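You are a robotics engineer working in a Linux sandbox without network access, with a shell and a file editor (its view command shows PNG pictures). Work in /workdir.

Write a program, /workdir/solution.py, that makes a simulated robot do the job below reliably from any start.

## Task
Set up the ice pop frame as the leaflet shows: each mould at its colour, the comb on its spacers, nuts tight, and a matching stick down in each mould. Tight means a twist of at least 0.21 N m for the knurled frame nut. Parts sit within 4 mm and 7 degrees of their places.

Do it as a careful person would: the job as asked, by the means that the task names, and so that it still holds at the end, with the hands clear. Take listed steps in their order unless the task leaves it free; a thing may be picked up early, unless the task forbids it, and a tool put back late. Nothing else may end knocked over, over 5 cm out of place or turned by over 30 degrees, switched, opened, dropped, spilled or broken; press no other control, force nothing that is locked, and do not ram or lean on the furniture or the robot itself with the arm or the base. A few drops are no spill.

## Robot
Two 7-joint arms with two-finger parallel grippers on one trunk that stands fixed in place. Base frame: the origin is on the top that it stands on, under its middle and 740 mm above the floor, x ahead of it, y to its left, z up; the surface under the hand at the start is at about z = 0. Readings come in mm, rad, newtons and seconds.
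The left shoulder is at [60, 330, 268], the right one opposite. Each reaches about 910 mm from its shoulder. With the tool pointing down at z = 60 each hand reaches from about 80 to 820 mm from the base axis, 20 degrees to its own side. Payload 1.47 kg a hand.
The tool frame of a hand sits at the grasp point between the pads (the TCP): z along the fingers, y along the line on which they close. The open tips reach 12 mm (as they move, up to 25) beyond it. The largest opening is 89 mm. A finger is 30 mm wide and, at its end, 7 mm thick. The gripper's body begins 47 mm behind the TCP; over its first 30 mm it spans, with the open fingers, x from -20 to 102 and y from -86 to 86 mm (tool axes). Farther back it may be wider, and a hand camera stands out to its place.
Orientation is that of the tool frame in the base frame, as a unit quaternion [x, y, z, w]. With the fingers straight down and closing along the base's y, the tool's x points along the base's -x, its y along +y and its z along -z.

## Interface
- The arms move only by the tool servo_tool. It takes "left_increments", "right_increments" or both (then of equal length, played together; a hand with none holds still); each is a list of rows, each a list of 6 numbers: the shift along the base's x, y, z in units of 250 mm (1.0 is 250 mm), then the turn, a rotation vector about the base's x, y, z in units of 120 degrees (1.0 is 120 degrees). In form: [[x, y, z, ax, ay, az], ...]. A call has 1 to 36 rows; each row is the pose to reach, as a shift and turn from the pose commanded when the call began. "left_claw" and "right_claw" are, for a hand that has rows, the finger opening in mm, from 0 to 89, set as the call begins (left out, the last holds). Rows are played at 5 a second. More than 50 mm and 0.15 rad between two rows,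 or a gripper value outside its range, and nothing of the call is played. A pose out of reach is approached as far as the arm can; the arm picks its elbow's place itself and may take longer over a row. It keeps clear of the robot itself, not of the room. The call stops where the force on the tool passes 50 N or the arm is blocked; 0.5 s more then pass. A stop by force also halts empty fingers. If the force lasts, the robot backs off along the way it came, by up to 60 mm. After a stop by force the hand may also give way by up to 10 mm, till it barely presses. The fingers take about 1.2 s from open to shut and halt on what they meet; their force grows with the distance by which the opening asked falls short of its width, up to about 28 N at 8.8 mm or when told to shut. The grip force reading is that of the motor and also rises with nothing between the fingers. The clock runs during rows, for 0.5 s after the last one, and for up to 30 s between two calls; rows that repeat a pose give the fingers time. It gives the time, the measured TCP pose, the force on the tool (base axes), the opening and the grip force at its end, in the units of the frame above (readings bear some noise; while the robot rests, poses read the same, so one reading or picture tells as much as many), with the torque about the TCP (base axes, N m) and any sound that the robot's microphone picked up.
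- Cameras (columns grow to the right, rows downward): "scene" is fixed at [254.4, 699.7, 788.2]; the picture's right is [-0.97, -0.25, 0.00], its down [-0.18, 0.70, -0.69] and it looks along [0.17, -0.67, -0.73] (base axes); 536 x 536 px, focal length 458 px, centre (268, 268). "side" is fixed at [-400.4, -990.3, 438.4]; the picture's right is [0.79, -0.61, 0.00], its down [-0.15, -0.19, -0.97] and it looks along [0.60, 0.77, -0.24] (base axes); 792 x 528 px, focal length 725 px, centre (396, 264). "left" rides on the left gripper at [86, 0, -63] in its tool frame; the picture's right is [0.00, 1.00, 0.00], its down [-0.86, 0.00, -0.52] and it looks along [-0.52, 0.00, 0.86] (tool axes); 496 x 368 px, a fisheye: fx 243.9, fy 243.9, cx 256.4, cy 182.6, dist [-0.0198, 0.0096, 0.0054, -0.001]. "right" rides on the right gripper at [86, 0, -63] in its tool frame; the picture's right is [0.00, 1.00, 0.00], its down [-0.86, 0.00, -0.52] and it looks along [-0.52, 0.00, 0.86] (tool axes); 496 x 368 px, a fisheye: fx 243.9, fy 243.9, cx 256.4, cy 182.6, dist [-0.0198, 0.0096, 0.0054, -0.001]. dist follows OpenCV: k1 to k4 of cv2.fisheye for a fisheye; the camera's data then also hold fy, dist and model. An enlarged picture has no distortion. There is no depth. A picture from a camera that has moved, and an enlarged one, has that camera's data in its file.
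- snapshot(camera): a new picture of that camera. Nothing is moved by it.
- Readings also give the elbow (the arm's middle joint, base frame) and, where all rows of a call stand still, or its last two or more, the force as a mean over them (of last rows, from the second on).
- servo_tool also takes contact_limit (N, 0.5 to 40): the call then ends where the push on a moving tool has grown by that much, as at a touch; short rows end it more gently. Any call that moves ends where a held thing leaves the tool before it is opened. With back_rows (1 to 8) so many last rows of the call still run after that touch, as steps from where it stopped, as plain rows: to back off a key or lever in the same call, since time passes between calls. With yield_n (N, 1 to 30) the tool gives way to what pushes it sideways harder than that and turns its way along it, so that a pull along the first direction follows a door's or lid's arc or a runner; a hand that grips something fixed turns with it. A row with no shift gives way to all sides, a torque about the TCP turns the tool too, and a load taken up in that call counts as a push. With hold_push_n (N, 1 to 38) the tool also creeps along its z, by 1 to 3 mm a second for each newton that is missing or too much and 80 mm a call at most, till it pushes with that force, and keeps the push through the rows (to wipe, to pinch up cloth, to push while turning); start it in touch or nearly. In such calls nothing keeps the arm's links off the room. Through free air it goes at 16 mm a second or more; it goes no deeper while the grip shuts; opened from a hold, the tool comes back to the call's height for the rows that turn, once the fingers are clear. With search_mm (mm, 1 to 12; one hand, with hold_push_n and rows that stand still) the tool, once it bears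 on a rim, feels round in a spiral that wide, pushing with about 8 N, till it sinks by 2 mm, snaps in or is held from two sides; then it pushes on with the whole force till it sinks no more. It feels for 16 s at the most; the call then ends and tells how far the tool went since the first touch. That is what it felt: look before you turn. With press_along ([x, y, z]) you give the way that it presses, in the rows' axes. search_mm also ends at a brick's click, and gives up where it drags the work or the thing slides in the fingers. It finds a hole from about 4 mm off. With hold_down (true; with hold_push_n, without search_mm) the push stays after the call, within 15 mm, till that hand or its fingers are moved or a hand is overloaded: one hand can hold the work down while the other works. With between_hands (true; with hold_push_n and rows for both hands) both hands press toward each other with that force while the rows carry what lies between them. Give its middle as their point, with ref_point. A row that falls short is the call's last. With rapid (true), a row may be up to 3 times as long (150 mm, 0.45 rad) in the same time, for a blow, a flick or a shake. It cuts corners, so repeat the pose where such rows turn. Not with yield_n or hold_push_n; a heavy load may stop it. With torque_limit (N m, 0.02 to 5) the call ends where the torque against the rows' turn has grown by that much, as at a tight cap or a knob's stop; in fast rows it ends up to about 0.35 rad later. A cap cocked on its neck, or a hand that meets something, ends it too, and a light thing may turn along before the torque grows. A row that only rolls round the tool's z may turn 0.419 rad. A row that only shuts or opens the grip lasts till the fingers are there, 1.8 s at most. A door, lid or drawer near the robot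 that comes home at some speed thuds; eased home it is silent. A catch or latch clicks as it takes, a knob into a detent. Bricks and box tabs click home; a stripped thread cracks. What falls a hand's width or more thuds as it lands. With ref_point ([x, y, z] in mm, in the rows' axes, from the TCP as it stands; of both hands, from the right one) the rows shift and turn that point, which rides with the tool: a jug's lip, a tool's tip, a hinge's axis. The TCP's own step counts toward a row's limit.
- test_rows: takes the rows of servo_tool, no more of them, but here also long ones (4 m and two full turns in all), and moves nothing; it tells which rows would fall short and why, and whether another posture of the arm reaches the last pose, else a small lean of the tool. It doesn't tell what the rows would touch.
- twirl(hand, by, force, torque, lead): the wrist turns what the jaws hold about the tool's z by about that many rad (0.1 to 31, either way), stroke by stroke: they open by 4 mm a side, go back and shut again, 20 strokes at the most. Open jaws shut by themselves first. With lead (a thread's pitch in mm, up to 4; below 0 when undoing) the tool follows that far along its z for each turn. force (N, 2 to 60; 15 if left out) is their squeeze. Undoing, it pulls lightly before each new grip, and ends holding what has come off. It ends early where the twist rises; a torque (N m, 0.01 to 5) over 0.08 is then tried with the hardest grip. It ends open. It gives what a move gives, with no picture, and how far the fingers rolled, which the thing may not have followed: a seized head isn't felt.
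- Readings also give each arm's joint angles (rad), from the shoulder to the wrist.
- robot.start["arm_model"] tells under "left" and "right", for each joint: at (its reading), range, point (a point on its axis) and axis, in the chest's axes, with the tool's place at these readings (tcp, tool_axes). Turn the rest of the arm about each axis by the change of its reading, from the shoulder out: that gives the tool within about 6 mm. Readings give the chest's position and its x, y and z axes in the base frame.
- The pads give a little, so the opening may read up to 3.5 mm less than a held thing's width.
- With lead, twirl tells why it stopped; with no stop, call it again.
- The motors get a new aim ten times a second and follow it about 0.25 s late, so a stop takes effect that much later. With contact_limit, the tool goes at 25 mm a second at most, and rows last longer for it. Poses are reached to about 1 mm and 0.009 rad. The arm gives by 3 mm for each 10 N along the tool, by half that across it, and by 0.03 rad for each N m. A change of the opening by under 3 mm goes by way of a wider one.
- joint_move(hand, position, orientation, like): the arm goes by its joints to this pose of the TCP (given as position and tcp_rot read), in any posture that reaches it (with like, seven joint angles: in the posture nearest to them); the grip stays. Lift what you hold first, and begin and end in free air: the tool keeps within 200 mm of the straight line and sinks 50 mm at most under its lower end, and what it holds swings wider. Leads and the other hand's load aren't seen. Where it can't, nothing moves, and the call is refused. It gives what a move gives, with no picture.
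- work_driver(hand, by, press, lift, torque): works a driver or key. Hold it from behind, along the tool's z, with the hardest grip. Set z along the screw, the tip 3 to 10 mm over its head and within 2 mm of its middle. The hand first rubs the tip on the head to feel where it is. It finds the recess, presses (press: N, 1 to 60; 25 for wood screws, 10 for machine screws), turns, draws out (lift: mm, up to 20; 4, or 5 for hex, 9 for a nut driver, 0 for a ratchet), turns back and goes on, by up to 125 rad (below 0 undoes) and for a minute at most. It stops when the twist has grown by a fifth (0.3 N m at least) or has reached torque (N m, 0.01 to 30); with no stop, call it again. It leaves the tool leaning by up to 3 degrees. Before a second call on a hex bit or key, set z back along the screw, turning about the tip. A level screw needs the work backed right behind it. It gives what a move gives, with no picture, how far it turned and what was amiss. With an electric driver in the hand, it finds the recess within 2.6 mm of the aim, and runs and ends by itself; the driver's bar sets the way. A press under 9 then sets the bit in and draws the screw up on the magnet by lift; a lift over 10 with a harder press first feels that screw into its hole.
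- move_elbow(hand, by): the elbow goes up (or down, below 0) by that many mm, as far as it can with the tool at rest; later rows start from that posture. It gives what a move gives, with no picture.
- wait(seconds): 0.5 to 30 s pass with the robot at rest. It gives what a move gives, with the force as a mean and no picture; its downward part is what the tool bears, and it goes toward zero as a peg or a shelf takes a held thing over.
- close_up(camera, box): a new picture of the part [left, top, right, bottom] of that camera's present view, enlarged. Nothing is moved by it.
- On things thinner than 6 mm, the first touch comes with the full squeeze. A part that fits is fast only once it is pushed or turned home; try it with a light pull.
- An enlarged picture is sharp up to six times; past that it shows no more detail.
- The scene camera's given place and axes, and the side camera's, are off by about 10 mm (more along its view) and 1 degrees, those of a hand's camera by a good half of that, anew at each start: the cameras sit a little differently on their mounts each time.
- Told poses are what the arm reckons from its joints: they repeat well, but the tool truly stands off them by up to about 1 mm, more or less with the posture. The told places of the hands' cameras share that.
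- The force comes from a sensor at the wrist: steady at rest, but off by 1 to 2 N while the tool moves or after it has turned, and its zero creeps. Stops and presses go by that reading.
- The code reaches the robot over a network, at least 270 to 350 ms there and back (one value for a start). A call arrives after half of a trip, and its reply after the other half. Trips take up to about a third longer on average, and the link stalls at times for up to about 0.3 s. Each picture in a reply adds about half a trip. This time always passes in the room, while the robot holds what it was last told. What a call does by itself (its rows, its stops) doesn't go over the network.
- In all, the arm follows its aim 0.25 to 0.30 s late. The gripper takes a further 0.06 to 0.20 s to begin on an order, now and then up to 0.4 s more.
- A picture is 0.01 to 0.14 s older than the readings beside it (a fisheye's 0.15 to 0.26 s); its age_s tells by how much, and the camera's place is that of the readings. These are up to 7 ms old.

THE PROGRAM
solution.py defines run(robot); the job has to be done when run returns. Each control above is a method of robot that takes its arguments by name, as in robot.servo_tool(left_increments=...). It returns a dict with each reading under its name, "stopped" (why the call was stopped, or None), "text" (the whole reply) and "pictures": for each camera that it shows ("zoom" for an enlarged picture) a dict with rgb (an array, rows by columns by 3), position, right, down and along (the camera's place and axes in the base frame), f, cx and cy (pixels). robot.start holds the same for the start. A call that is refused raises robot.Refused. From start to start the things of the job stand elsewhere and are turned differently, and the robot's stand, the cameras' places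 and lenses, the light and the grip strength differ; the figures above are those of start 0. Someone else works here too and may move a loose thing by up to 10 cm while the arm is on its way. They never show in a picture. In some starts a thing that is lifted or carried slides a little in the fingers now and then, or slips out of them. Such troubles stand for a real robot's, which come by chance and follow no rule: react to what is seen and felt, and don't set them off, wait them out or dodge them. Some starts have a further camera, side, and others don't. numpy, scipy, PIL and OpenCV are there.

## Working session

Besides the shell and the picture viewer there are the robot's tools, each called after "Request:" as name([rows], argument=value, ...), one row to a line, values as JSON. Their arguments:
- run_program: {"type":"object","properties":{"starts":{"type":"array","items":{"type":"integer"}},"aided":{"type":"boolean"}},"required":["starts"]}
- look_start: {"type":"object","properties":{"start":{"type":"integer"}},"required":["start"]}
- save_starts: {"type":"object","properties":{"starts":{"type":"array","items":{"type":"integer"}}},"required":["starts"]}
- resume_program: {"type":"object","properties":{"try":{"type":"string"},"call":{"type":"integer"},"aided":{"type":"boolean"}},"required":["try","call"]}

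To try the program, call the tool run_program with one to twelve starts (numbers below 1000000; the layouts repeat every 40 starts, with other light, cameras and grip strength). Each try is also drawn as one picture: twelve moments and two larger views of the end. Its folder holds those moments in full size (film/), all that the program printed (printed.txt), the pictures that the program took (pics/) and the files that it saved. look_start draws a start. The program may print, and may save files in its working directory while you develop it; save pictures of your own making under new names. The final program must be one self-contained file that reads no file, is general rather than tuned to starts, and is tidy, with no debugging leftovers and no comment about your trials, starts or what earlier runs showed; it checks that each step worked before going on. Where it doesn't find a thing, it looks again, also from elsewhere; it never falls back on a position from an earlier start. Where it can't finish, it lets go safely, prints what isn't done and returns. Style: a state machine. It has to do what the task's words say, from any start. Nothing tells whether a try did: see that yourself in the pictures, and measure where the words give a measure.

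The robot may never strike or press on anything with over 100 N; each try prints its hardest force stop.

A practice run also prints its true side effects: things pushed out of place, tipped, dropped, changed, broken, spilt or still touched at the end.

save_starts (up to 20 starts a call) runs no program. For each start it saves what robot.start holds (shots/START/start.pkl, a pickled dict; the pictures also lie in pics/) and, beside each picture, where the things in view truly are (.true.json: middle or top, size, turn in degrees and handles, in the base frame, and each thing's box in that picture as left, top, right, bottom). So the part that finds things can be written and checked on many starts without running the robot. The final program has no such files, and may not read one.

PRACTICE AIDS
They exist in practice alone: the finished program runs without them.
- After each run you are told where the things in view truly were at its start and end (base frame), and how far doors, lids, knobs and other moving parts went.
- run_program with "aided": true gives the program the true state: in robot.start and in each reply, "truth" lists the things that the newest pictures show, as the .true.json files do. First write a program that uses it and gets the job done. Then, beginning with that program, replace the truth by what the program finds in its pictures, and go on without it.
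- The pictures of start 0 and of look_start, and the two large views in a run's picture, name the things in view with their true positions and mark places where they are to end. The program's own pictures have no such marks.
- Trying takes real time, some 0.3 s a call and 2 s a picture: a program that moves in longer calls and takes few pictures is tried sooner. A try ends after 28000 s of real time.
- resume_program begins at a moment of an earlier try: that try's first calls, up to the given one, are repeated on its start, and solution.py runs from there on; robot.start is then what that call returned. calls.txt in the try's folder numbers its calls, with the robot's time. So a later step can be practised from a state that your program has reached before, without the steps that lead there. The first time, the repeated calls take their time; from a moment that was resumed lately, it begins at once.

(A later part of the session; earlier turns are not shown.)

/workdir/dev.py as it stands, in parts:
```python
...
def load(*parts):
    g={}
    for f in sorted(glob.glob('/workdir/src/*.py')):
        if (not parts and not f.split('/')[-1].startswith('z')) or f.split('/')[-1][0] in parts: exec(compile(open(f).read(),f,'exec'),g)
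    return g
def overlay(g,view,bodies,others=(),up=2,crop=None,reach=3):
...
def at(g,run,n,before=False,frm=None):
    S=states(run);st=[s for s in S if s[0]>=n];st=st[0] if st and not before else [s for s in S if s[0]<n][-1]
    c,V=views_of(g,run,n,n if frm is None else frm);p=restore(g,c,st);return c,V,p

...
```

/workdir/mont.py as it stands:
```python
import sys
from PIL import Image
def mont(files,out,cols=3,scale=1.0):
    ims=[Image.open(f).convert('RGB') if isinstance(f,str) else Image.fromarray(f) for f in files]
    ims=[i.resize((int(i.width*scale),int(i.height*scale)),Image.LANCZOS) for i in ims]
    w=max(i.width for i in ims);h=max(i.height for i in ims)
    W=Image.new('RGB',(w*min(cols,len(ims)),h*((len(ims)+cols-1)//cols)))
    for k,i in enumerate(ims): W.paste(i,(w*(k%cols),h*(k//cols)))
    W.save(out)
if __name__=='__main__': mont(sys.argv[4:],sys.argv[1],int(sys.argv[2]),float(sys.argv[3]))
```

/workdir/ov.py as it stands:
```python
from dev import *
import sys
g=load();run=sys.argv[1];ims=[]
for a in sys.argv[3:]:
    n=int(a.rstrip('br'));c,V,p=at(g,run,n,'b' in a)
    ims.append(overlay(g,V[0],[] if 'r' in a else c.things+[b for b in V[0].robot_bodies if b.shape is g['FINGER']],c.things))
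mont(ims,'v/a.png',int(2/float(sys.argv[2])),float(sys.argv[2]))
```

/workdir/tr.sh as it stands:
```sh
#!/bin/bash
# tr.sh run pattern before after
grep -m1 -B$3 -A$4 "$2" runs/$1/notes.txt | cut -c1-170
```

View /workdir/v/a.png

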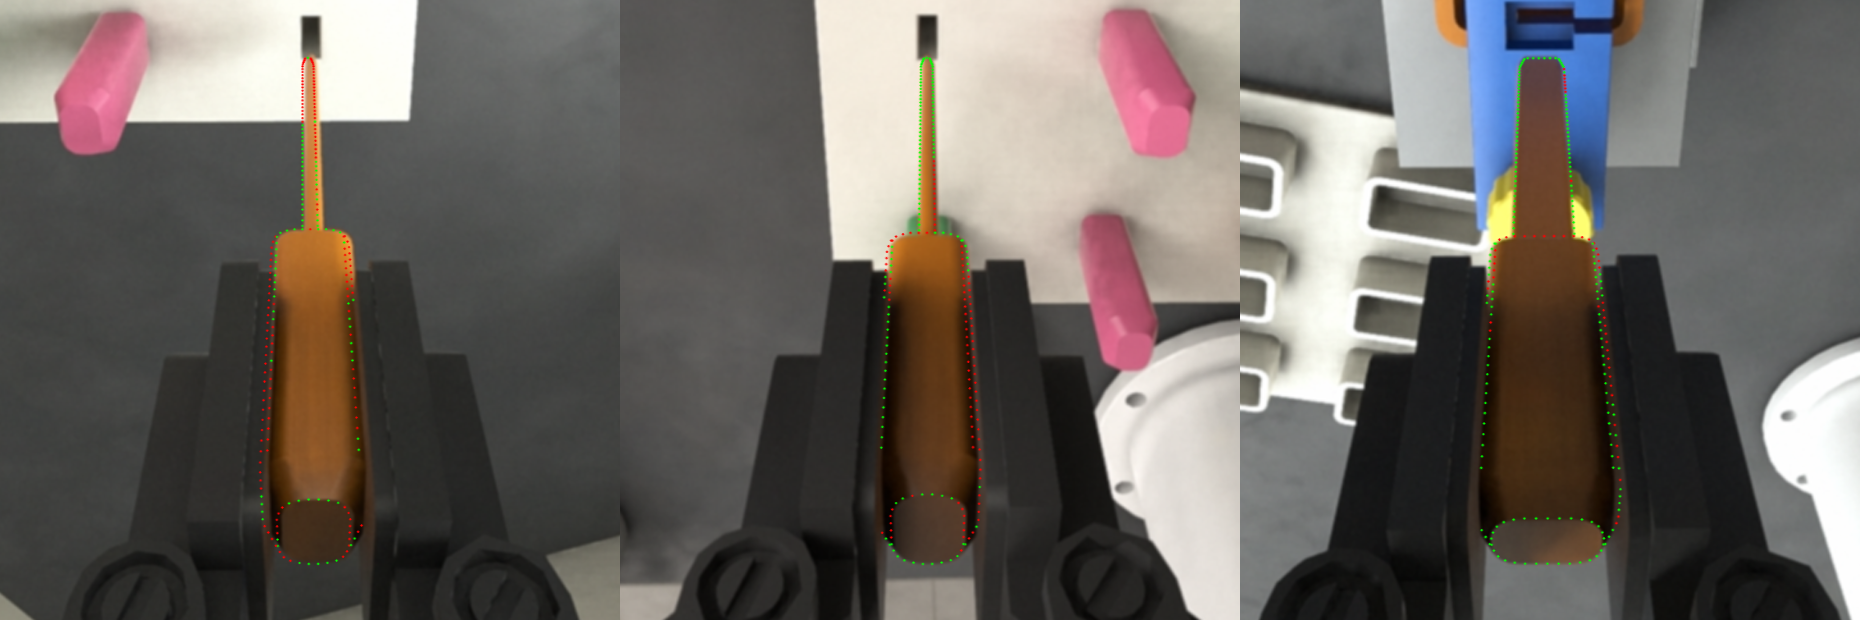

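```bash
cd /workdir && R=runs/034_start91; python3 lg.py $R 436 441; python3 lg.py $R 507 511;  python3 lg.py $R 630 635; python3 ov.py $R 0.45 426 430 435 629
```

```text
436 1042.4 servo_tool right {'contact_limit': 5} rows 4 err [-0.2 -0.  -0.7] [ 0.1 -0.5  0.1] pos [384.2, -139.9, 104.4] F [0.4, -0.1, -0.1] M [0.01, 0.05, 0.01] g 22.7 0.0 
437 1044.0 servo_tool right {'right_claw': 0.0} rows 1 err [ 0.1 -0.3  0.3] [0. 0. 0.] pos [384.3, -140.2, 104.7] F [0.3, 0.2, 0.0] M [-0.02, 0.03, 0.0] g 16.0 27.4 
438 test_rows right 
439 1046.1 servo_tool right {'contact_limit': 8} rows 5 err [ -1.3 -15.3 -42.3] [0. 0. 0.] pos [385.6, -130.7, 106.3] F [0.3, -1.5, 0.1] M [0.04, 0.0, 0.03] g 16.0 27.8 stopped in row 2 (right hand): the force on the tool changed
440 1047.3 servo_tool right {'contact_limit': 12} rows 1 err [-0.2  0.1 -0.1] [ 0.   0.4 -0.4] pos [384.3, -140.0, 104.8] F [0.1, 0.1, 0.1] M [-0.03, 0.02, 0.01] g 16.0 27.9 
441 1049.7 wait right {'seconds': 1.5}  pos [384.2, -140.0, 104.8] F [0.0, 0.3, 0.2] M [-0.07, 0.03, -0.01] g 16.0 27.9 
507 1160.0 servo_tool left {'left_claw': 0.0} rows 1 err [0.1 0.1 0.2] [0. 0. 0.] pos [384.8, -140.6, 105.1] F [0.1, -0.1, -0.1] M [0.03, 0.02, 0.01] g 16.0 27.6 
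508 test_rows left 
509 1162.1 servo_tool left {'contact_limit': 8} rows 5 err [ -0.8 -14.5 -42.8] [0. 0. 0.] pos [386.8, -130.4, 106.3] F [0.0, 0.0, -0.4] M [0.0, 0.0, -0.01] g 16.0 27.6 stopped in row 2 (left hand): the force on the tool changed 
510 1163.3 servo_tool left {'contact_limit': 12} rows 1 err [-0.3  0.2  0. ] [-0.1  0.   0. ] pos [384.6, -140.5, 105.1] F [0.0, 0.1, 0.5] M [-0.02, -0.02, -0.02] g 16.0 28.1 
511 1165.6 wait right {'seconds': 1.5}  pos [278.9, -329.6, 475.9] F [0.1, 0.0, 0.3] M [0.0, 0.02, 0.0] g 24.0 0.0 
630 1372.8 servo_tool right {'contact_limit': 5} rows 5 err [ 0.3 -0.7 -0.5] [ 0.3 -0.1 -0.1] pos [383.8, -139.8, 107.5] F [0.0, 0.0, 0.2] M [0.0, 0.01, 0.0] g 24.0 0.1 
631 1374.4 servo_tool right {'right_claw': 0.0} rows 1 err [-0.1 -0.1  0.1] [0. 0. 0.] pos [383.7, -139.9, 107.6] F [0.1, 0.1, 0.2] M [0.01, 0.03, 0.0] g 16.3 28.0 
632 test_rows right 
633 1377.2 servo_tool right {'contact_limit': 8} rows 3 err [-0.4  0.4  0.4] [0. 0. 0.] pos [385.5, -119.7, 131.4] F [-0.2, 0.0, 0.1] M [-0.01, -0.04, -0.01] g 16.3 28.0 
634 test_rows right 
635 1381.2 servo_tool right {} rows 14 err [ 0.2 -0.1  0.4] [-0.3  0.1 -0.2] pos [187.4, -25.4, 61.0] F [-0.7, 0.6, -0.1] M [-0.08, -0.09, -0.04] g 16.3 28.3 Traceback (most recent call last):
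  File "/workdir/ov.py", line 6, in <module>
    ims.append(overlay(g,V[0],[] if 'r' in a else c.things+[b for b in V[0].robot_bodies if b.shape is g['FINGER']],c.things))
                         ~^^^
IndexError: list index out of range
```

View /workdir/v/a.png

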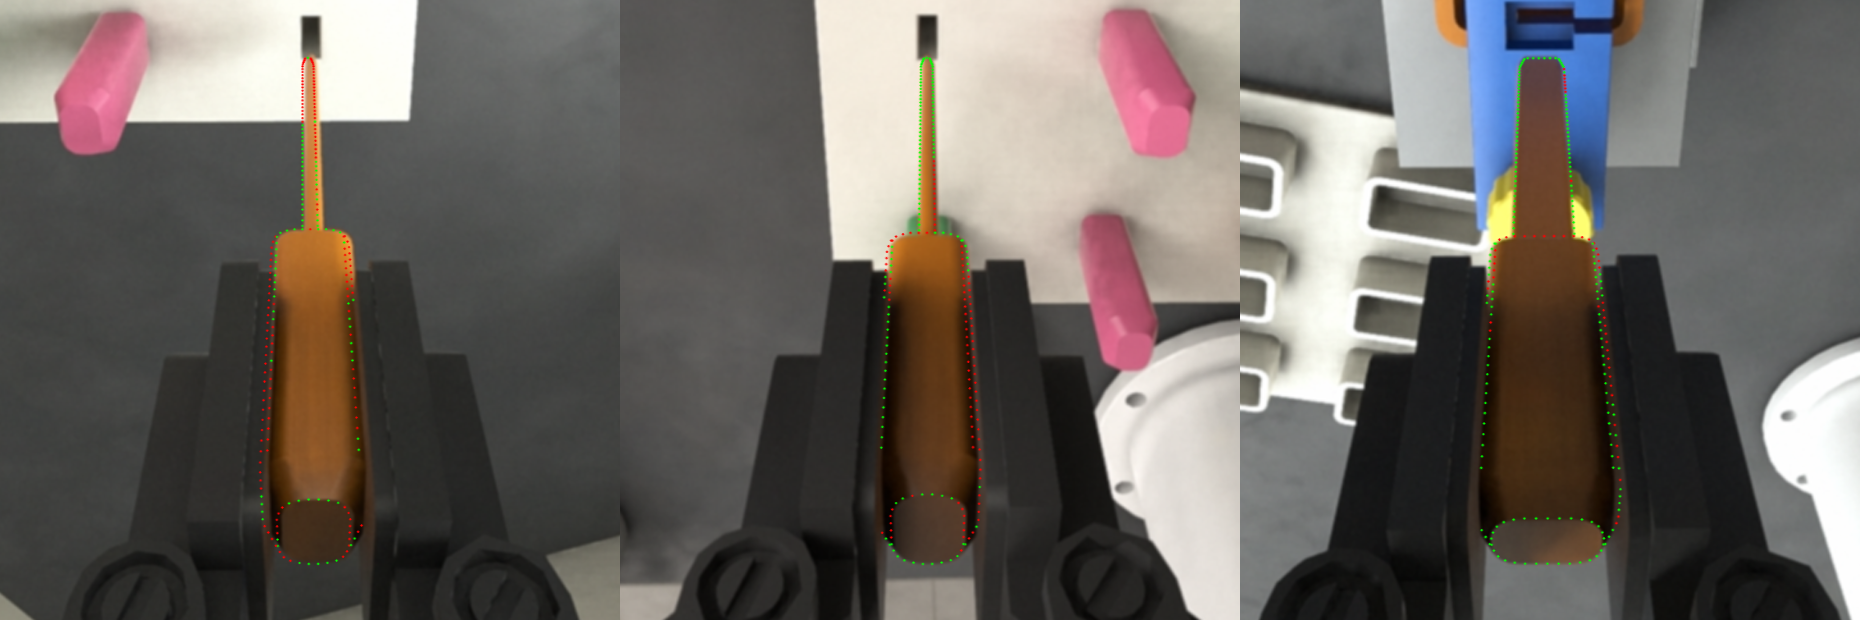

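```bash
cd /workdir && R=runs/034_start91; ls $R/pics | grep png | awk -F_ '$1>420 && $1<440' | tr '\n' ' '; sed -n 60,95p dev.py; grep close_up $R/calls.txt | awk '$1+0>420 && $1+0<440' | cut -c1-80
```

```text
425_zoom.png 430_zoom.png 438_zoom.png 439_zoom.png     t=min(T,key=lambda t:np.linalg.norm(t['centre']-p.middle));d=p.middle-t['centre'];dy=(g['heading'](p.pose[:3,0])*57.3-t['yaw']+90)%180-90 if not p.kind.is_round and t['tilt']<30 else 0;dt=g['tilt_of'](p.pose)*57.3-t['tilt']
    return '%s %s d%s y%.0f t%.0f/%.0f'%(p,np.int32(t['centre']),d.round(1),dy,dt+t['tilt'],t['tilt']),max(np.linalg.norm(d),abs(dy)/(6 if p.kind.name=='stick' else 2),abs(dt)/2)
def states(run):
    out=[];f=open(f'{run}/states.pkl','rb')
    while True:
        try: out.append(pickle.load(f))
        except Exception: return out
def restore(g,c,st):
    K={k.shape:k for k,_,_ in g['PARTS']};c.things=[]
    for name,col,pose,rest,seat in st[2]:
        sh=g[name]
        if sh in K: b=g['Part'](K[sh],col,pose);b.at_rest=rest;b.seat=seat or None
        else: b=g['Body'](sh,pose,col)
        if name=='TABLE': c.table=b
        else: c.things.append(b)
        if name=='FRAME': c.frame=b
    for a,m in zip(c.arms,st[3]): a.mount.pose=m
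    return None if st[4] is None else c.things[st[4]]
def at(g,run,n,before=False,frm=None):
    S=states(run);st=[s for s in S if s[0]>=n];st=st[0] if st and not before else [s for s in S if s[0]<n][-1]
    c,V=views_of(g,run,n,n if frm is None else frm);p=restore(g,c,st);return c,V,p

def labels(run):
    import re
    d={int(x):c for c,x in re.findall(r'-> (\w+) mould at ([-+]\d+) mm',open(f'{run}/notes.txt').read())}
    rest=[c for c in ('orange','pink','green') for _ in range(2-list(d.values()).count(c))]
    return [d[x] if x in d else rest.pop() for x in (-120,-72,-24,24,72,120)]
422 1019.2 s close_up
424 1022.7 s close_up
427 1026.4 s close_up
430 1031.6 s close_up
435 1039.6 s close_up
```

```bash
cd /workdir && R=runs/034_start91; python3 ov.py $R 0.45 424 427 430 435 && echo ok
```

```text
ok
```

View /workdir/v/a.png

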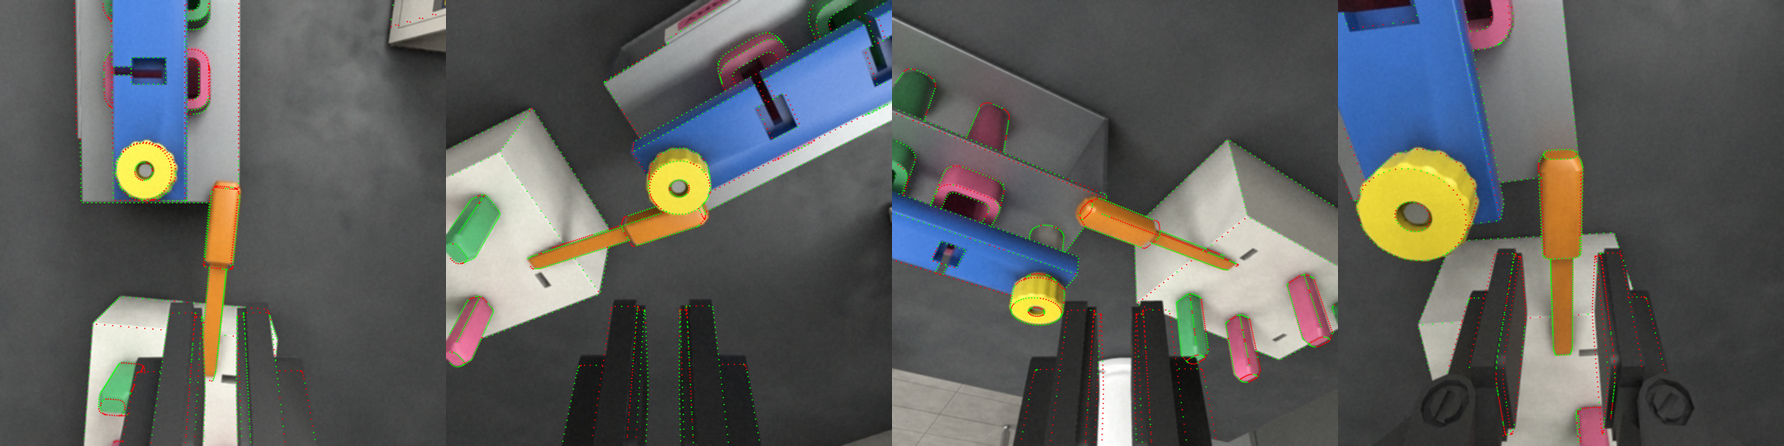

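```bash
cd /workdir && for r in 034_start80 034_start82 034_start85; do echo "#### $r"; grep -n "==\|TROUBLE\|DROP" runs/$r/notes.txt | cut -c1-170 | awk '/DROP/{last=NR} {a[NR]=$0} END{for(i=last-1;i<=NR && i<last+12;i++)print a[i]}'; done
```

```text
#### 034_start80
226:599  1331 == green stick (415.2 -428.1 4.0|0.0 0.0 83.6) right w16/30 p0 r0 cost 1.5 -> green stick at +72 mm cpu 0.0
229:609  1348 DROP green stick (429.1 -346.7 101.9|-0.2 -0.0 82.1)
230:612  1354 TROUBLE travel the green stick slipped out of the fingers
231:612  1354 TROUBLE carry the green stick slipped out of the fingers
234:623  1370 TROUBLE choose the green stick can't be gripped as it seems to lie
237:643  1407 TROUBLE choose the green stick can't be gripped as it seems to lie
240:652  1427 TROUBLE choose the green stick can't be gripped as it seems to lie
244:671  1464 TROUBLE choose the green stick can't be gripped as it seems to lie
247:680  1481 TROUBLE choose the green stick can't be gripped as it seems to lie
250:688  1497 TROUBLE choose the green stick can't be gripped as it seems to lie
253:698  1518 TROUBLE choose the green stick can't be gripped as it seems to lie
256:706  1533 TROUBLE choose the green stick can't be gripped as it seems to lie
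259:714  1549 TROUBLE choose the green stick can't be gripped as it seems to lie
#### 034_start82
119:344   723 == yellow nut (194.0 408.8 0.0|0.0 -0.0 -169.3) left w28/42 p-20 r0 cost 6.2 -> yellow nut at -170 mm cpu 0.7
122:355   738 DROP yellow nut (272.3 398.7 68.5|-3.4 3.6 -149.9)
123:358   746 TROUBLE travel the yellow nut slipped out of the fingers
124:358   746 TROUBLE carry the yellow nut slipped out of the fingers
128:381   778 TROUBLE choose no yellow nut is in sight
131:390   791 TROUBLE choose the yellow nut can't be gripped as it seems to lie
134:398   830 TROUBLE choose the yellow nut can't be gripped as it seems to lie
138:417   886 == yellow nut (319.2 387.6 21.0|1.6 40.7 -5.6) left w28/42 p50 r0 cost 18.4 -> yellow nut at -170 mm cpu 1.4
140:422   892 == yellow nut (322.0 387.7 24.2|3.4 35.3 -6.1) left w28/42 p30 r0 cost 15.0 -> yellow nut at -170 mm cpu 1.9
142:427   901 TROUBLE grip the yellow nut isn't between the fingers
145:439   917 TROUBLE choose the yellow nut can't be gripped as it seems to lie
148:450   963 TROUBLE choose the yellow nut can't be gripped as it seems to lie
151:458  1001 TROUBLE choose the yellow nut can't be gripped as it seems to lie
#### 034_start85
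71:227   405 == white spacer (373.9 461.8 -0.0|0.0 0.0 -118.8) left w20/34 p0 r0 cost 1.5 -> white spacer at -170 mm cpu 1.3
74:238   422 DROP white spacer (424.4 384.5 58.8|-0.0 0.1 -139.1)
75:241   428 TROUBLE travel the white spacer slipped out of the fingers
76:241   428 TROUBLE carry the white spacer slipped out of the fingers
79:253   445 == white spacer (-4.5 152.8 0.0|-0.0 0.0 32.5) right w20/34 p-10 r0 cost 7.3 -> white spacer at +170 mm cpu 1.9
87:275   483 == white spacer (398.0 329.9 10.0|-140.5 90.0 0.0) left w22/36 p90 r0 cost 17.9 -> (350.2 428.7 10.0|-120.0 90.0 0.0) cpu 4.6
93:292   510 == white spacer (349.9 429.5 10.0|-120.0 90.0 0.0) left w20/27 p-20 r0 cost 41.0 -> white spacer at -170 mm cpu 1.5
101:310   541 == blue comb (235.1 201.5 0.0|0.0 -0.0 -133.9) right w40/40 p12 r0 cost 17.1 -> (228.5 224.5 0.0|0.0 -0.0 -133.9) cpu 1.5
105:323   567 == blue comb (227.0 221.7 0.0|0.0 -0.0 -133.8) right w36/50 p0 r0 cost 1.6 -> blue comb at +0 mm cpu 0.0
116:343   596 == yellow nut (367.8 564.4 -0.0|-0.0 0.0 -177.4) left w28/42 p0 r0 cost 2.5 -> yellow nut at -170 mm cpu 4.5
120:357   627 TROUBLE travel the yellow nut slipped out of the fingers
121:357   627 TROUBLE carry the yellow nut slipped out of the fingers
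124:372   649 == yellow nut (-92.3 49.5 0.0|-0.0 0.0 -98.8) left w28/42 p-30 r0 cost 42.0 -> yellow nut at +170 mm cpu 9.1
```

```bash
cd /workdir && grep -n "==\|TROUBLE\|DROP" runs/034_start85/notes.txt | cut -c1-170 | tail -22 | head -14; for r in 80:612:625 82:358:430 85:357:375; do IFS=: read a b c <<< $r; grep close_up runs/034_start$a/calls.txt | awk -v b=$b -v c=$c '$1+0>b && $1+0<c{printf "%s ", $1}'; echo; done; grep close_up runs/034_start85/calls.txt | tail -8 | awk '{printf "%s ", $1}'
```

```text
87:275   483 == white spacer (398.0 329.9 10.0|-140.5 90.0 0.0) left w22/36 p90 r0 cost 17.9 -> (350.2 428.7 10.0|-120.0 90.0 0.0) cpu 4.6
93:292   510 == white spacer (349.9 429.5 10.0|-120.0 90.0 0.0) left w20/27 p-20 r0 cost 41.0 -> white spacer at -170 mm cpu 1.5
101:310   541 == blue comb (235.1 201.5 0.0|0.0 -0.0 -133.9) right w40/40 p12 r0 cost 17.1 -> (228.5 224.5 0.0|0.0 -0.0 -133.9) cpu 1.5
105:323   567 == blue comb (227.0 221.7 0.0|0.0 -0.0 -133.8) right w36/50 p0 r0 cost 1.6 -> blue comb at +0 mm cpu 0.0
116:343   596 == yellow nut (367.8 564.4 -0.0|-0.0 0.0 -177.4) left w28/42 p0 r0 cost 2.5 -> yellow nut at -170 mm cpu 4.5
120:357   627 TROUBLE travel the yellow nut slipped out of the fingers
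121:357   627 TROUBLE carry the yellow nut slipped out of the fingers
124:372   649 == yellow nut (-92.3 49.5 0.0|-0.0 0.0 -98.8) left w28/42 p-30 r0 cost 42.0 -> yellow nut at +170 mm cpu 9.1
135:405   725 == yellow nut (171.3 16.5 121.4|-0.0 -0.0 -99.1) right w28/42 p0 r0 cost 0.9 -> yellow nut at +170 mm cpu 0.4
141:417   807 == yellow nut (171.7 17.7 117.7|-0.0 -0.0 -98.2) right w28/42 p0 r0 cost 0.9 -> yellow nut at +170 mm cpu 0.4
148:428   898 TROUBLE choose the yellow nut can't be gripped as it seems to lie
151:437   938 TROUBLE choose the yellow nut can't be gripped as it seems to lie
154:444   976 TROUBLE choose the yellow nut can't be gripped as it seems to lie
157:451  1013 TROUBLE choose the yellow nut can't be gripped as it seems to lie
617 620 623 
364 367 372 375 378 381 384 387 390 392 395 398 400 403 408 411 414 417 422 425 
363 366 372 
514 517 519 521 526 528 531 534 
```

```bash
cd /workdir && cat > ovm.py <<'E'
from dev import *
import sys
g=load();ims=[]
for a in sys.argv[3:]:
    if a.startswith('0') and '_' in a: run='runs/'+a;continue
    n=int(a.rstrip('br'));c,V,p=at(g,run,n,'b' in a)
    ims.append(overlay(g,V[0],[] if 'r' in a else c.things+[b for b in V[0].robot_bodies if b.shape is g['FINGER']],c.things))
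mont(ims,'v/a.png',int(sys.argv[2]),float(sys.argv[1]))
E
python3 ovm.py 0.45 4 034_start80 617r 620r 034_start82 411r 417 034_start85 528r 531r 534r 526r && echo ok
```

```text
ok
```

View /workdir/v/a.png

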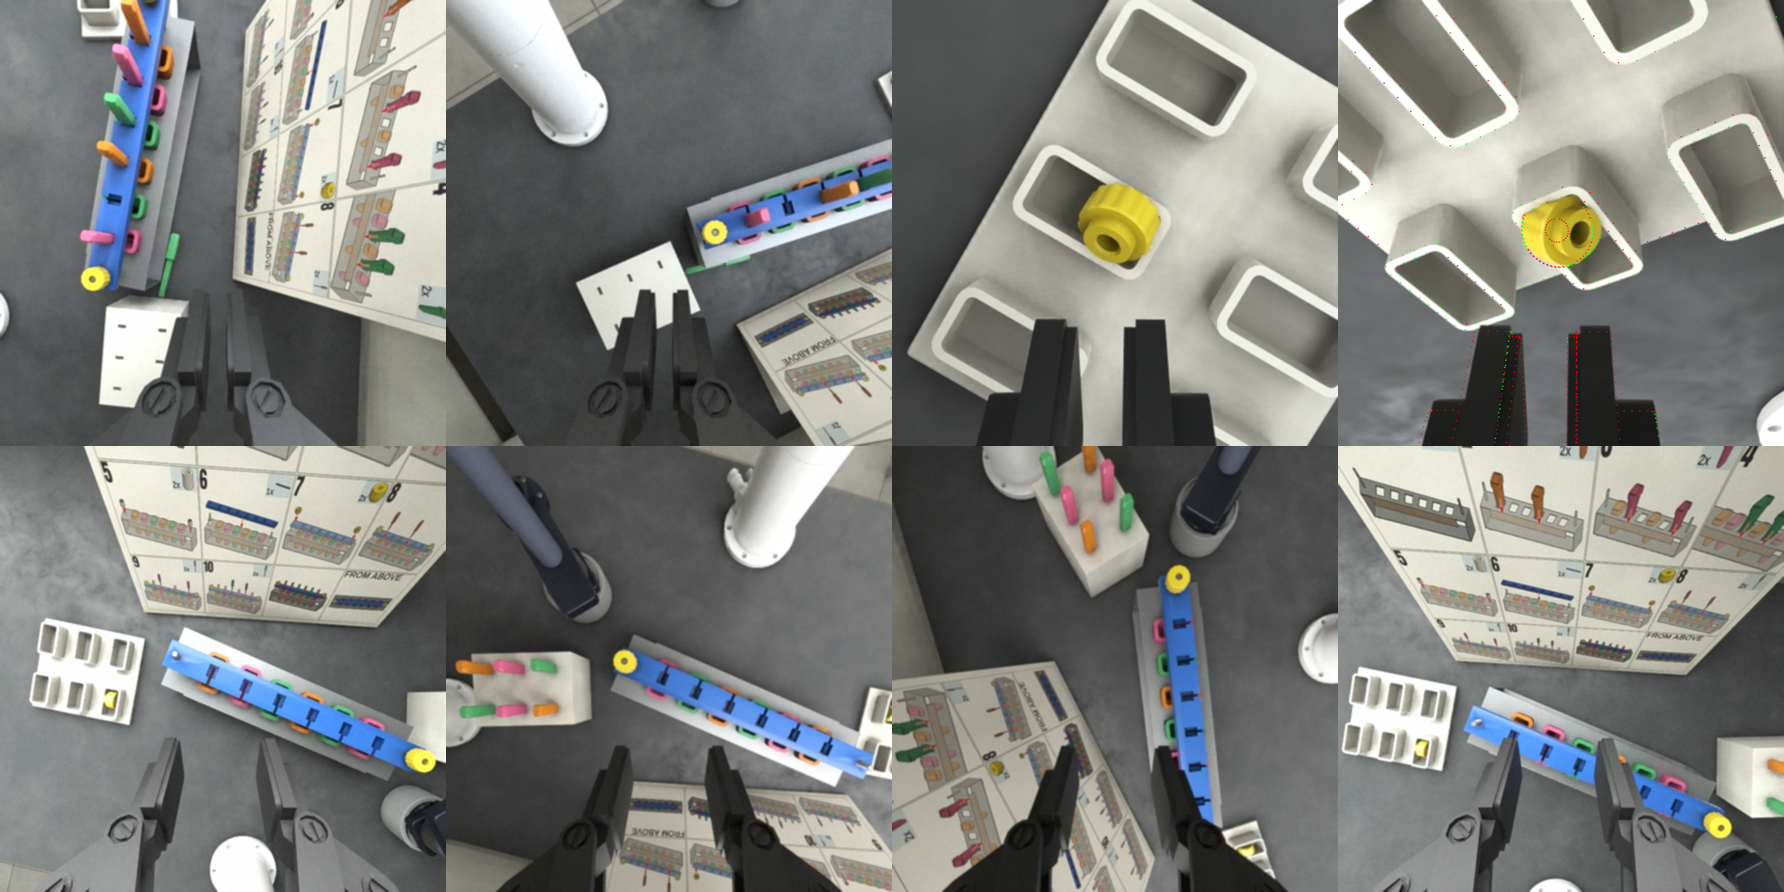

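```bash
cd /workdir && cat ed.py; cat src/b_models.py | sed -n 60,160p; cat src/g_cell.py | head -50
```

```text
import glob
def sub(old,new,count=1):
    hits=[f for f in sorted(glob.glob('/workdir/src/*.py')) if old in open(f).read()]
    assert len(hits)==1,(hits,old[:70]);s=open(hits[0]).read();assert s.count(old)==count,(s.count(old),old[:70])
    open(hits[0],'w').write(s.replace(old,new))
def span(a,b,new):
    hits=[f for f in sorted(glob.glob('/workdir/src/*.py')) if a in open(f).read()]
    assert len(hits)==1,(hits,a);s=open(hits[0]).read();assert s.count(a)==1,a
    i=s.index(a);j=len(s) if b is None else s.index(b,i+len(a));open(hits[0],'w').write(s[:i]+new+s[j:])
           box(1000, 5000, 100, 3000, (TABLE_SIZE[0] / 2 + 465, 0)),
           box(900, 1000, 0, 180, (0, TABLE_SIZE[1] / 2 + 650)),
           box(5000, 1000, 0, 3000, (0, -TABLE_SIZE[1] / 2 - 750))])


def tip_reach(opening):
    """How far the finger tips reach beyond the TCP."""
    return np.sqrt(55 ** 2 - ((opening - 18) / 2) ** 2) - 30


def finger_layer(width, start, end, inner, outer, corner, drawn=True):
    rings = [oblong(width, end - start, depth, corner, (0, (start + end) / 2), 3) for depth in (inner, outer)]
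    return Solid(*[apply(turn(X * -np.pi / 2), ring) for ring in rings], drawn=drawn)


FINGER = Shape([finger_layer(29, 0.7, 40, 0, 1.5, 4.5), finger_layer(30, 0, 40, 1.5, 7.3, 4.5),
                finger_layer(16, 10, 55, 7.3, 13.8, 6)], spacing=1.5)
KNUCKLE = Shape([Solid(oblong(28, 60, -85, at=(0, 14)), oblong(28, 52, -66, at=(0, 18)),
                       oblong(28, 18, -39, at=(0, 7)))], spacing=50)
PALM = Shape([Solid(oblong(66, 90, -135), oblong(44, 100, -47))], spacing=50)

COLUMN = Shape([Solid(circle(127, 0), circle(127, 8)), Solid(circle(104, 8), circle(94, 50), circle(94, 310)),
                block(50, 60, 15, 60, (-72, 0))], spacing=50,
               boxes=[box(130, 130, 0, 30, corner=65), box(141, 141, 27, 98, corner=8), box(130, 130, 98, 260, corner=25)])
STAND = Shape([Solid(circle(104, 0, (-10, 0)), circle(104, 45, (-10, 0))), block(190, 60, 45, 100, (-40, 0)),
               Solid(circle(44, 100, (-35, 0)), circle(44, 300, (-62, 0)))], spacing=50)


def finger_poses(opening):
    return [turn(Z * side) @ shift([0, opening / 2, tip_reach(opening)]) for side in (0, np.pi)]


NO_BALLS = np.zeros((0, 4))
FINGER_BALLS = np.array(
    [[x, 3.7, z, 3.7] for x in (-11.3, -3.8, 3.8, 11.3) for z in (-3.7, -10)]
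    + [[x, 3.7, z, 3.7] for x in (-11.3, 11.3) for z in (-17, -24, -31, -37)]
    + [[x, 9.5, z, 5] for x in (-3.3, 3.3) for z in (-14, -22, -30, -38)])
PALM_BALLS = np.array(
    [[0, y, -66, 22] for y in (-31, -10, 10, 31)] + [[0, y, -98, 29] for y in (-20, 20)]
    + [[-38, 0, -92, 20], [-38, 0, -112, 20], [86, 0, -63, 20], [62, 0, -80, 9], [45, 0, -91, 9]]
    + [[0, 0, z, 43] for z in (-135, -170, -205, -245)])


@functools.cache
def hand_balls(opening):
    """Balls (x, y, z, radius) that cover a hand, in the tool frame."""
    link = np.linspace([6, opening / 2 + 12, tip_reach(opening) - 47, 7.5],
                       [6, 47 + 0.37 * opening, -37 - 0.35 * opening, 6.5], 5)
    links = [link * [x, y, 1, 1] for x in (-1, 1) for y in (-1, 1)]
    return np.vstack([move_balls(pose, FINGER_BALLS) for pose in finger_poses(opening)] + links + [PALM_BALLS])


def move_balls(pose, balls):
    return np.c_[apply(pose, balls[:, :3]), balls[:, 3]]


@functools.cache
def shape_balls(shape):
    """Balls that cover a shape's boxes."""
    balls = []
    for pose, half, _ in shape.boxes:
        counts = np.ceil(half / 9.5).astype(int)
        cells = itertools.product(*[(2 * np.arange(n) + 1 - n) / n for n in counts])
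        balls += [[*apply(pose, half * cell), 0.85 * norm(half / counts)] for cell in cells]
    return np.array(balls)


class Kind:
    """A kind of loose part.

    Its rests are the turns by which it may lie, and its likenesses the half turns that keep its outline. It is
    gripped at one height, across one of its widths (by the hand's yaw), with the tips one of its depths beyond.
    """

    def __init__(self, name, shape, rests, likenesses, grip_height, widths, depths, bulk=None):
        self.name, self.shape = name, shape
        self.grip_height, self.widths, self.depths = grip_height, widths, depths
        self.is_round = len(widths) > 4
        self.rests = [np.eye(4)] + [turn(vector * DEG) for vector in rests]
        corners = (bulk or shape).corners
        self.middle = (corners.min(0) + corners.max(0)) / 2
        self.size = np.ptp(corners, axis=0)
        self.likenesses = [about(self.middle, axis * np.pi) for axis in likenesses]
        hull, dice = ConvexHull(corners), np.random.default_rng(0)
        a, b, c = corners[hull.simplices].transpose(1, 0, 2)
        areas = np.cumsum(norm(np.cross(b - a, c - a)))
        faces = np.searchsorted(areas, (np.arange(160) + 0.5) / 160 * areas[-1])
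        self.skin = np.einsum("nk,nkj->nj", dice.dirichlet([1, 1, 1], 160), corners[hull.simplices[faces]])
        self.skin_normals = hull.equations[faces, :3] * hull.area / 160
        self.area = hull.area


MOULDS = Kind("mould", MOULD, [Y * 84.7, X * 84.7, Y * 180], [], 77, {0: 56, 90: 32, 180: 56, 270: 32}, (5, 1))
SPACERS = Kind("spacer", SPACER, [Y * 90], [], 13, dict.fromkeys(range(0, 360, 5), 20), (8, 3))
COMBS = Kind("comb", COMB, [], [Z], 6, {0: 36, 180: 36}, (4.7, 1))
NUTS = Kind("nut", NUT, [Y * 90, Y * 50, Y * 180], [Y], 12, dict.fromkeys(range(0, 360, 5), 28), (7, 3, -1.5))
STICKS = Kind("stick", STICK, [Y * 90, X * 90], [Y], 98, {0: 16, 90: 12, 180: 16, 270: 12}, (13, 2, -1),
              bulk=STICK.solids[0])
FLAVOURS = ("orange", "pink", "green")
PARTS = ([(MOULDS, colour, 2) for colour in FLAVOURS] + [(SPACERS, "white", 2), (COMBS, "blue", 1), (NUTS, "yellow", 2)]
         + [(STICKS, colour, 2) for colour in FLAVOURS])


# ---------------------------------------------------------------- the robot and what it knows of the room

class Cell:
    """The robot, and the things that it has found."""

    def __init__(self, robot):
        self.robot = robot
        self.readings = dict(robot.start)
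        self.arms = [Arm(self, hand) for hand in HANDS]
        self.trunk = [Body(STAND, np.eye(4))] + [Body(COLUMN, flat(*arm.linkage.shoulder[:2], 0)) for arm in self.arms]
        self.trunk_balls = np.vstack([STAND_BALLS] + [arm.linkage.column() for arm in self.arms])
        self.table = self.frame = None
        self.things, self.seats = [], []

    def call(self, name, **arguments):
        try:
            reply = getattr(self.robot, name)(**arguments)
        except self.robot.Refused as refusal:
            raise Trouble(f"{name} was refused: {refusal}") from None
        self.readings.update(reply)
        for arm in self.arms:
            if arm.load:
                arm.load.pose = arm.pose @ arm.load_in_tool
        return reply

    def space(self, *left_out, balls=NO_BALLS):
        bodies = [body for body in self.things + self.trunk + [self.table] if body and body not in left_out]
        return Space(bodies, np.vstack([self.trunk_balls, balls]) + [0, 0, 0, 12])

    def parts(self, kind=None, colour=None):
        return [thing for thing in self.things
                if isinstance(thing, Part) and kind in (None, thing.kind) and colour in (None, thing.colour)]

    @property
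    def riders(self):
        """The parts that sit in the frame."""
        return [part for part in self.parts() if part.seat]

    def table_points(self):
        steps = [np.linspace(-side / 2 + 50, side / 2 - 50, int(side / 70)) for side in TABLE_SIZE]
        points = apply(self.table.pose, [[x, y, 15] for x, y in itertools.product(*steps)])
        return points[distance.cdist(points, [arm.linkage.shoulder for arm in self.arms]).min(1) < 850]

    def go_to_see(self, points, far, earlier=(), arms=None, pitches=(28,)):
        """Takes a camera to where it adds most to the earlier views of these points. Returns its arm."""
        points, options = np.array(points, float), []
        sights = [(unit(view.eye - points), view.holds(view.project(points)), view.shows(points, self.things), view)
                  for view in earlier]
```

```bash
cd /workdir && for r in 031_start147 034_start80 034_start81 034_start89; do ./tr.sh $r "isn't where it was put" 7 0; echo; done; sed -n '/^class Part/,/^class Ground/p' src/d_search.py | head -90
```

```text
416  1039     refit pink stick [1.7 1.2 -0.0|0.0 0.0 -0.0] 0.82
418  1046   grip 16.0 [0.  0.  0.3]
426  1057     load [0.3 -0.1 0.3|-0.1 -0.3 0.0] 0.84 488
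426  1057     frame True [-0.5 -1.8 -0.5|-0.0 0.0 -0.1] 0.98 144
427  1064   lower [0.6 0.3 0.2|-0.0 -0.3 -0.2] [0.5 0.1 0.2] [ 0.   -0.01  0.  ]
430  1067     frame True [0.3 0.3 -1.0|-0.0 0.0 -0.1] 1.00 128
430  1067     refit pink stick [0.6 -2.5 2.0|-0.5 -0.2 -0.9] 0.78
430  1067 TROUBLE check the pink stick isn't where it was put

462  1071     refit pink stick [1.1 -0.2 -0.0|-0.0 -0.0 0.0] 0.92
464  1077   grip 16.1 [-0.1 -0.2  0.2]
480  1114     load [-0.1 0.0 -0.0|0.2 0.1 0.0] 0.87 519
480  1114     frame True [0.0 0.0 0.3|0.0 0.0 0.0] 0.00 0
481  1121   lower [0.7 0.5 -0.0|0.1 -0.2 -0.3] [0.1 0.  0.4] [-0.03  0.01  0.  ]
484  1124     frame True [0.0 0.0 0.0|0.0 0.0 0.0] 0.00 0
484  1124     refit pink stick [-1.5 -4.0 -2.8|-1.2 0.5 -0.3] 0.77
484  1124 TROUBLE check the pink stick isn't where it was put

323   595     refit orange stick [0.9 -0.5 -0.0|-0.0 -0.0 0.0] 0.85
325   601   grip 16.0 [-0.2  0.2  0.1]
342   642     load [-0.0 0.4 -0.1|0.0 -0.5 -0.0] 0.78 480
342   642     frame True [0.0 0.0 0.4|0.0 0.0 0.0] 0.00 0
343   650   lower [0.1 -1.0 1.0|-0.1 -0.1 -0.1] [-0.7 -0.7  3.4] [0.   0.03 0.  ]
346   653     frame True [0.0 0.0 0.0|0.0 0.0 0.0] 0.00 0
346   653     refit orange stick [-0.2 -3.7 -2.7|-0.2 0.3 0.5] 0.86
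346   653 TROUBLE check the orange stick isn't where it was put

484  1104     refit pink stick [1.2 0.4 -0.0|-0.0 -0.0 0.0] 0.91
486  1110   grip 16.0 [ 0.  -0.1  0.3]
493  1118     load [-0.1 0.2 -0.1|-0.2 -0.4 -0.1] 0.87 487
493  1118     frame True [0.1 0.1 0.1|-0.0 0.0 0.0] 0.98 257
494  1125   lower [-0.2 0.1 -0.5|-0.0 0.1 -0.2] [ 0.2 -0.1  0.1] [0.01 0.01 0.  ]
497  1128     frame True [0.2 0.2 -0.3|-0.0 0.0 0.0] 0.94 240
497  1128     refit pink stick [1.4 -3.6 2.5|-0.9 -0.6 -1.8] 0.80
497  1128 TROUBLE check the pink stick isn't where it was put

class Part(Body):
    """A part of the job. It is at rest if it lies flat on the table or sits in a socket, and else it may lean."""

    def __init__(self, kind, colour, pose):
        super().__init__(kind.shape, pose, colour)
        self.kind = kind
        self.at_rest = self.studied = self.set_aside = False
        self.seat = None

    def __str__(self):
        return f"{self.colour} {self.kind.name}"

    @property
    def bulk(self):
        return apply(self.pose, self.kind.middle)

    def balls(self):
        return move_balls(self.pose, shape_balls(self.shape))

    def freedom(self):
        """How a fit may move the part. The turn of a round or slender one hardly shows while it stands."""
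        keeps_turn = (self.kind.is_round or self.kind is STICKS) and abs(self.pose[2, 2]) > 0.9
        return Freedom(self, (30, 30, 0, 0, 0, 0 if keeps_turn else 20) if self.at_rest else (3, 3, 3, 5, 5, 5))

    def settle(self, bodies, lean=10 * DEG, gap=9.0):
        """Sets the part level on what is under it, if it is within that lean and gap of lying so."""
        twins = [self.pose @ turn(Z * angle) for angle in np.arange(0, 360, 3 if self.kind.is_round else 180) * DEG]
        twins += [twin @ about(self.kind.middle, X * np.pi) for twin in twins if self.kind is SPACERS]
        twin, rest = max(itertools.product(twins, self.kind.rests), key=lambda pair: pair[0][2, :3] @ pair[1][2, :3])
        levelling = lean_between(twin[:3, :3] @ rest[2, :3], Z)
        pose = about(self.bulk, levelling) @ twin
        levels = [0.0]
        for body in bodies:
            local = apply(inverse(body.pose), self.bulk)
            if body is self or np.any(local[:2] < body.shape.low[:2]) or np.any(local[:2] > body.shape.high[:2]):
                continue
            levels.append(apply(body.pose, body.shape.solids[0].corners)[:, 2].max())
            for socket in SOCKETS.get((self.shape, body.shape), []):
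                if norm(local - self.kind.middle - socket) < 14 and tilt_of(self.pose) < 2 * lean:
                    self.pose, self.at_rest = body.pose @ shift(socket), True
                    return
        above = min(apply(pose, self.shape.corners)[:, 2].min() - np.array(levels), key=abs)
        if norm(levelling) < lean and abs(above) < gap:
            self.pose = shift(-Z * above) @ pose
            self.at_rest = self.heights.min() < 7

    def close_in(self, views, others):
        """Fits the part roughly, by the outline of its colour, from a few mm and degrees away."""
        scale = max(view.scale(self.bulk) * view.holds(view.project(self.bulk)) for view in views)
        if scale > 1.5 or not self.at_rest:
            reaches = np.clip(np.int32(scale * np.array([8, 6, 4, 3, 2, 2])), 3, 24)
            fit(views, [self.freedom() if self.at_rest else Freedom(self, ANY_WAY)], others, reaches, by_colour=True)

    def refit(self, views, others, span=0.0):
        """Fits the part anew, from up to span away and in each of its likenesses. Returns its share of support."""
        start, results = self.pose, []
        for bonus, likeness in zip((0.02, 0), [np.eye(4)] + self.kind.likenesses):
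            self.pose = start @ likeness
            if self.kind is STICKS and self.pose[2, 2] < -0.7:
                continue
            if span:
                slide(views, self, others, span)
            fit(views, [self.freedom()], others, (6, 3, 2, 2) if span else (3, 2, 2))
            results.append((support(views, self, others)[0] + bonus, self.pose))
        share, self.pose = max(results, key=lambda pair: pair[0])
        return share


class Evidence:
    """For each view, how much each pixel speaks for or against a part of one kind and colour that isn't known yet."""

    def __init__(self, views, kind, colour, known):
        self.views, self.kind, self.weights = views, kind, []
        for view in views:
            own = view.mask(colour)
            fresh = own & view.open_pixels()
            for body in known:
                if (body.colour or "white") == colour:
                    over = [other for other in known if other.heights.min() > body.heights.max()]
                    fresh &= ~view.covered([body], 2 if colour == "white" else 1) | view.covered(over)
            _, patches, stats, middles = cv2.connectedComponentsWithStats(np.uint8(fresh))
            scales = np.array([view.scale(point) for point in view.at_height(np.nan_to_num(middles), 60)])
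            vast = stats[:, cv2.CC_STAT_AREA] > 1.2 * kind.area * scales ** 2
            weight = np.where(view.mask("dark") & ~view.covered(known), -1.0, -0.35)
            weight[own] = 0
            weight[fresh] = np.where(view.covered([b for b in known if b.colour is None]), 0.5, 1.0)[fresh]
            weight[fresh & vast[patches]] = -0.1
            self.weights.append(np.float32(weight * view.open_pixels()))

    def likely_points(self, ground, count, dice):
```

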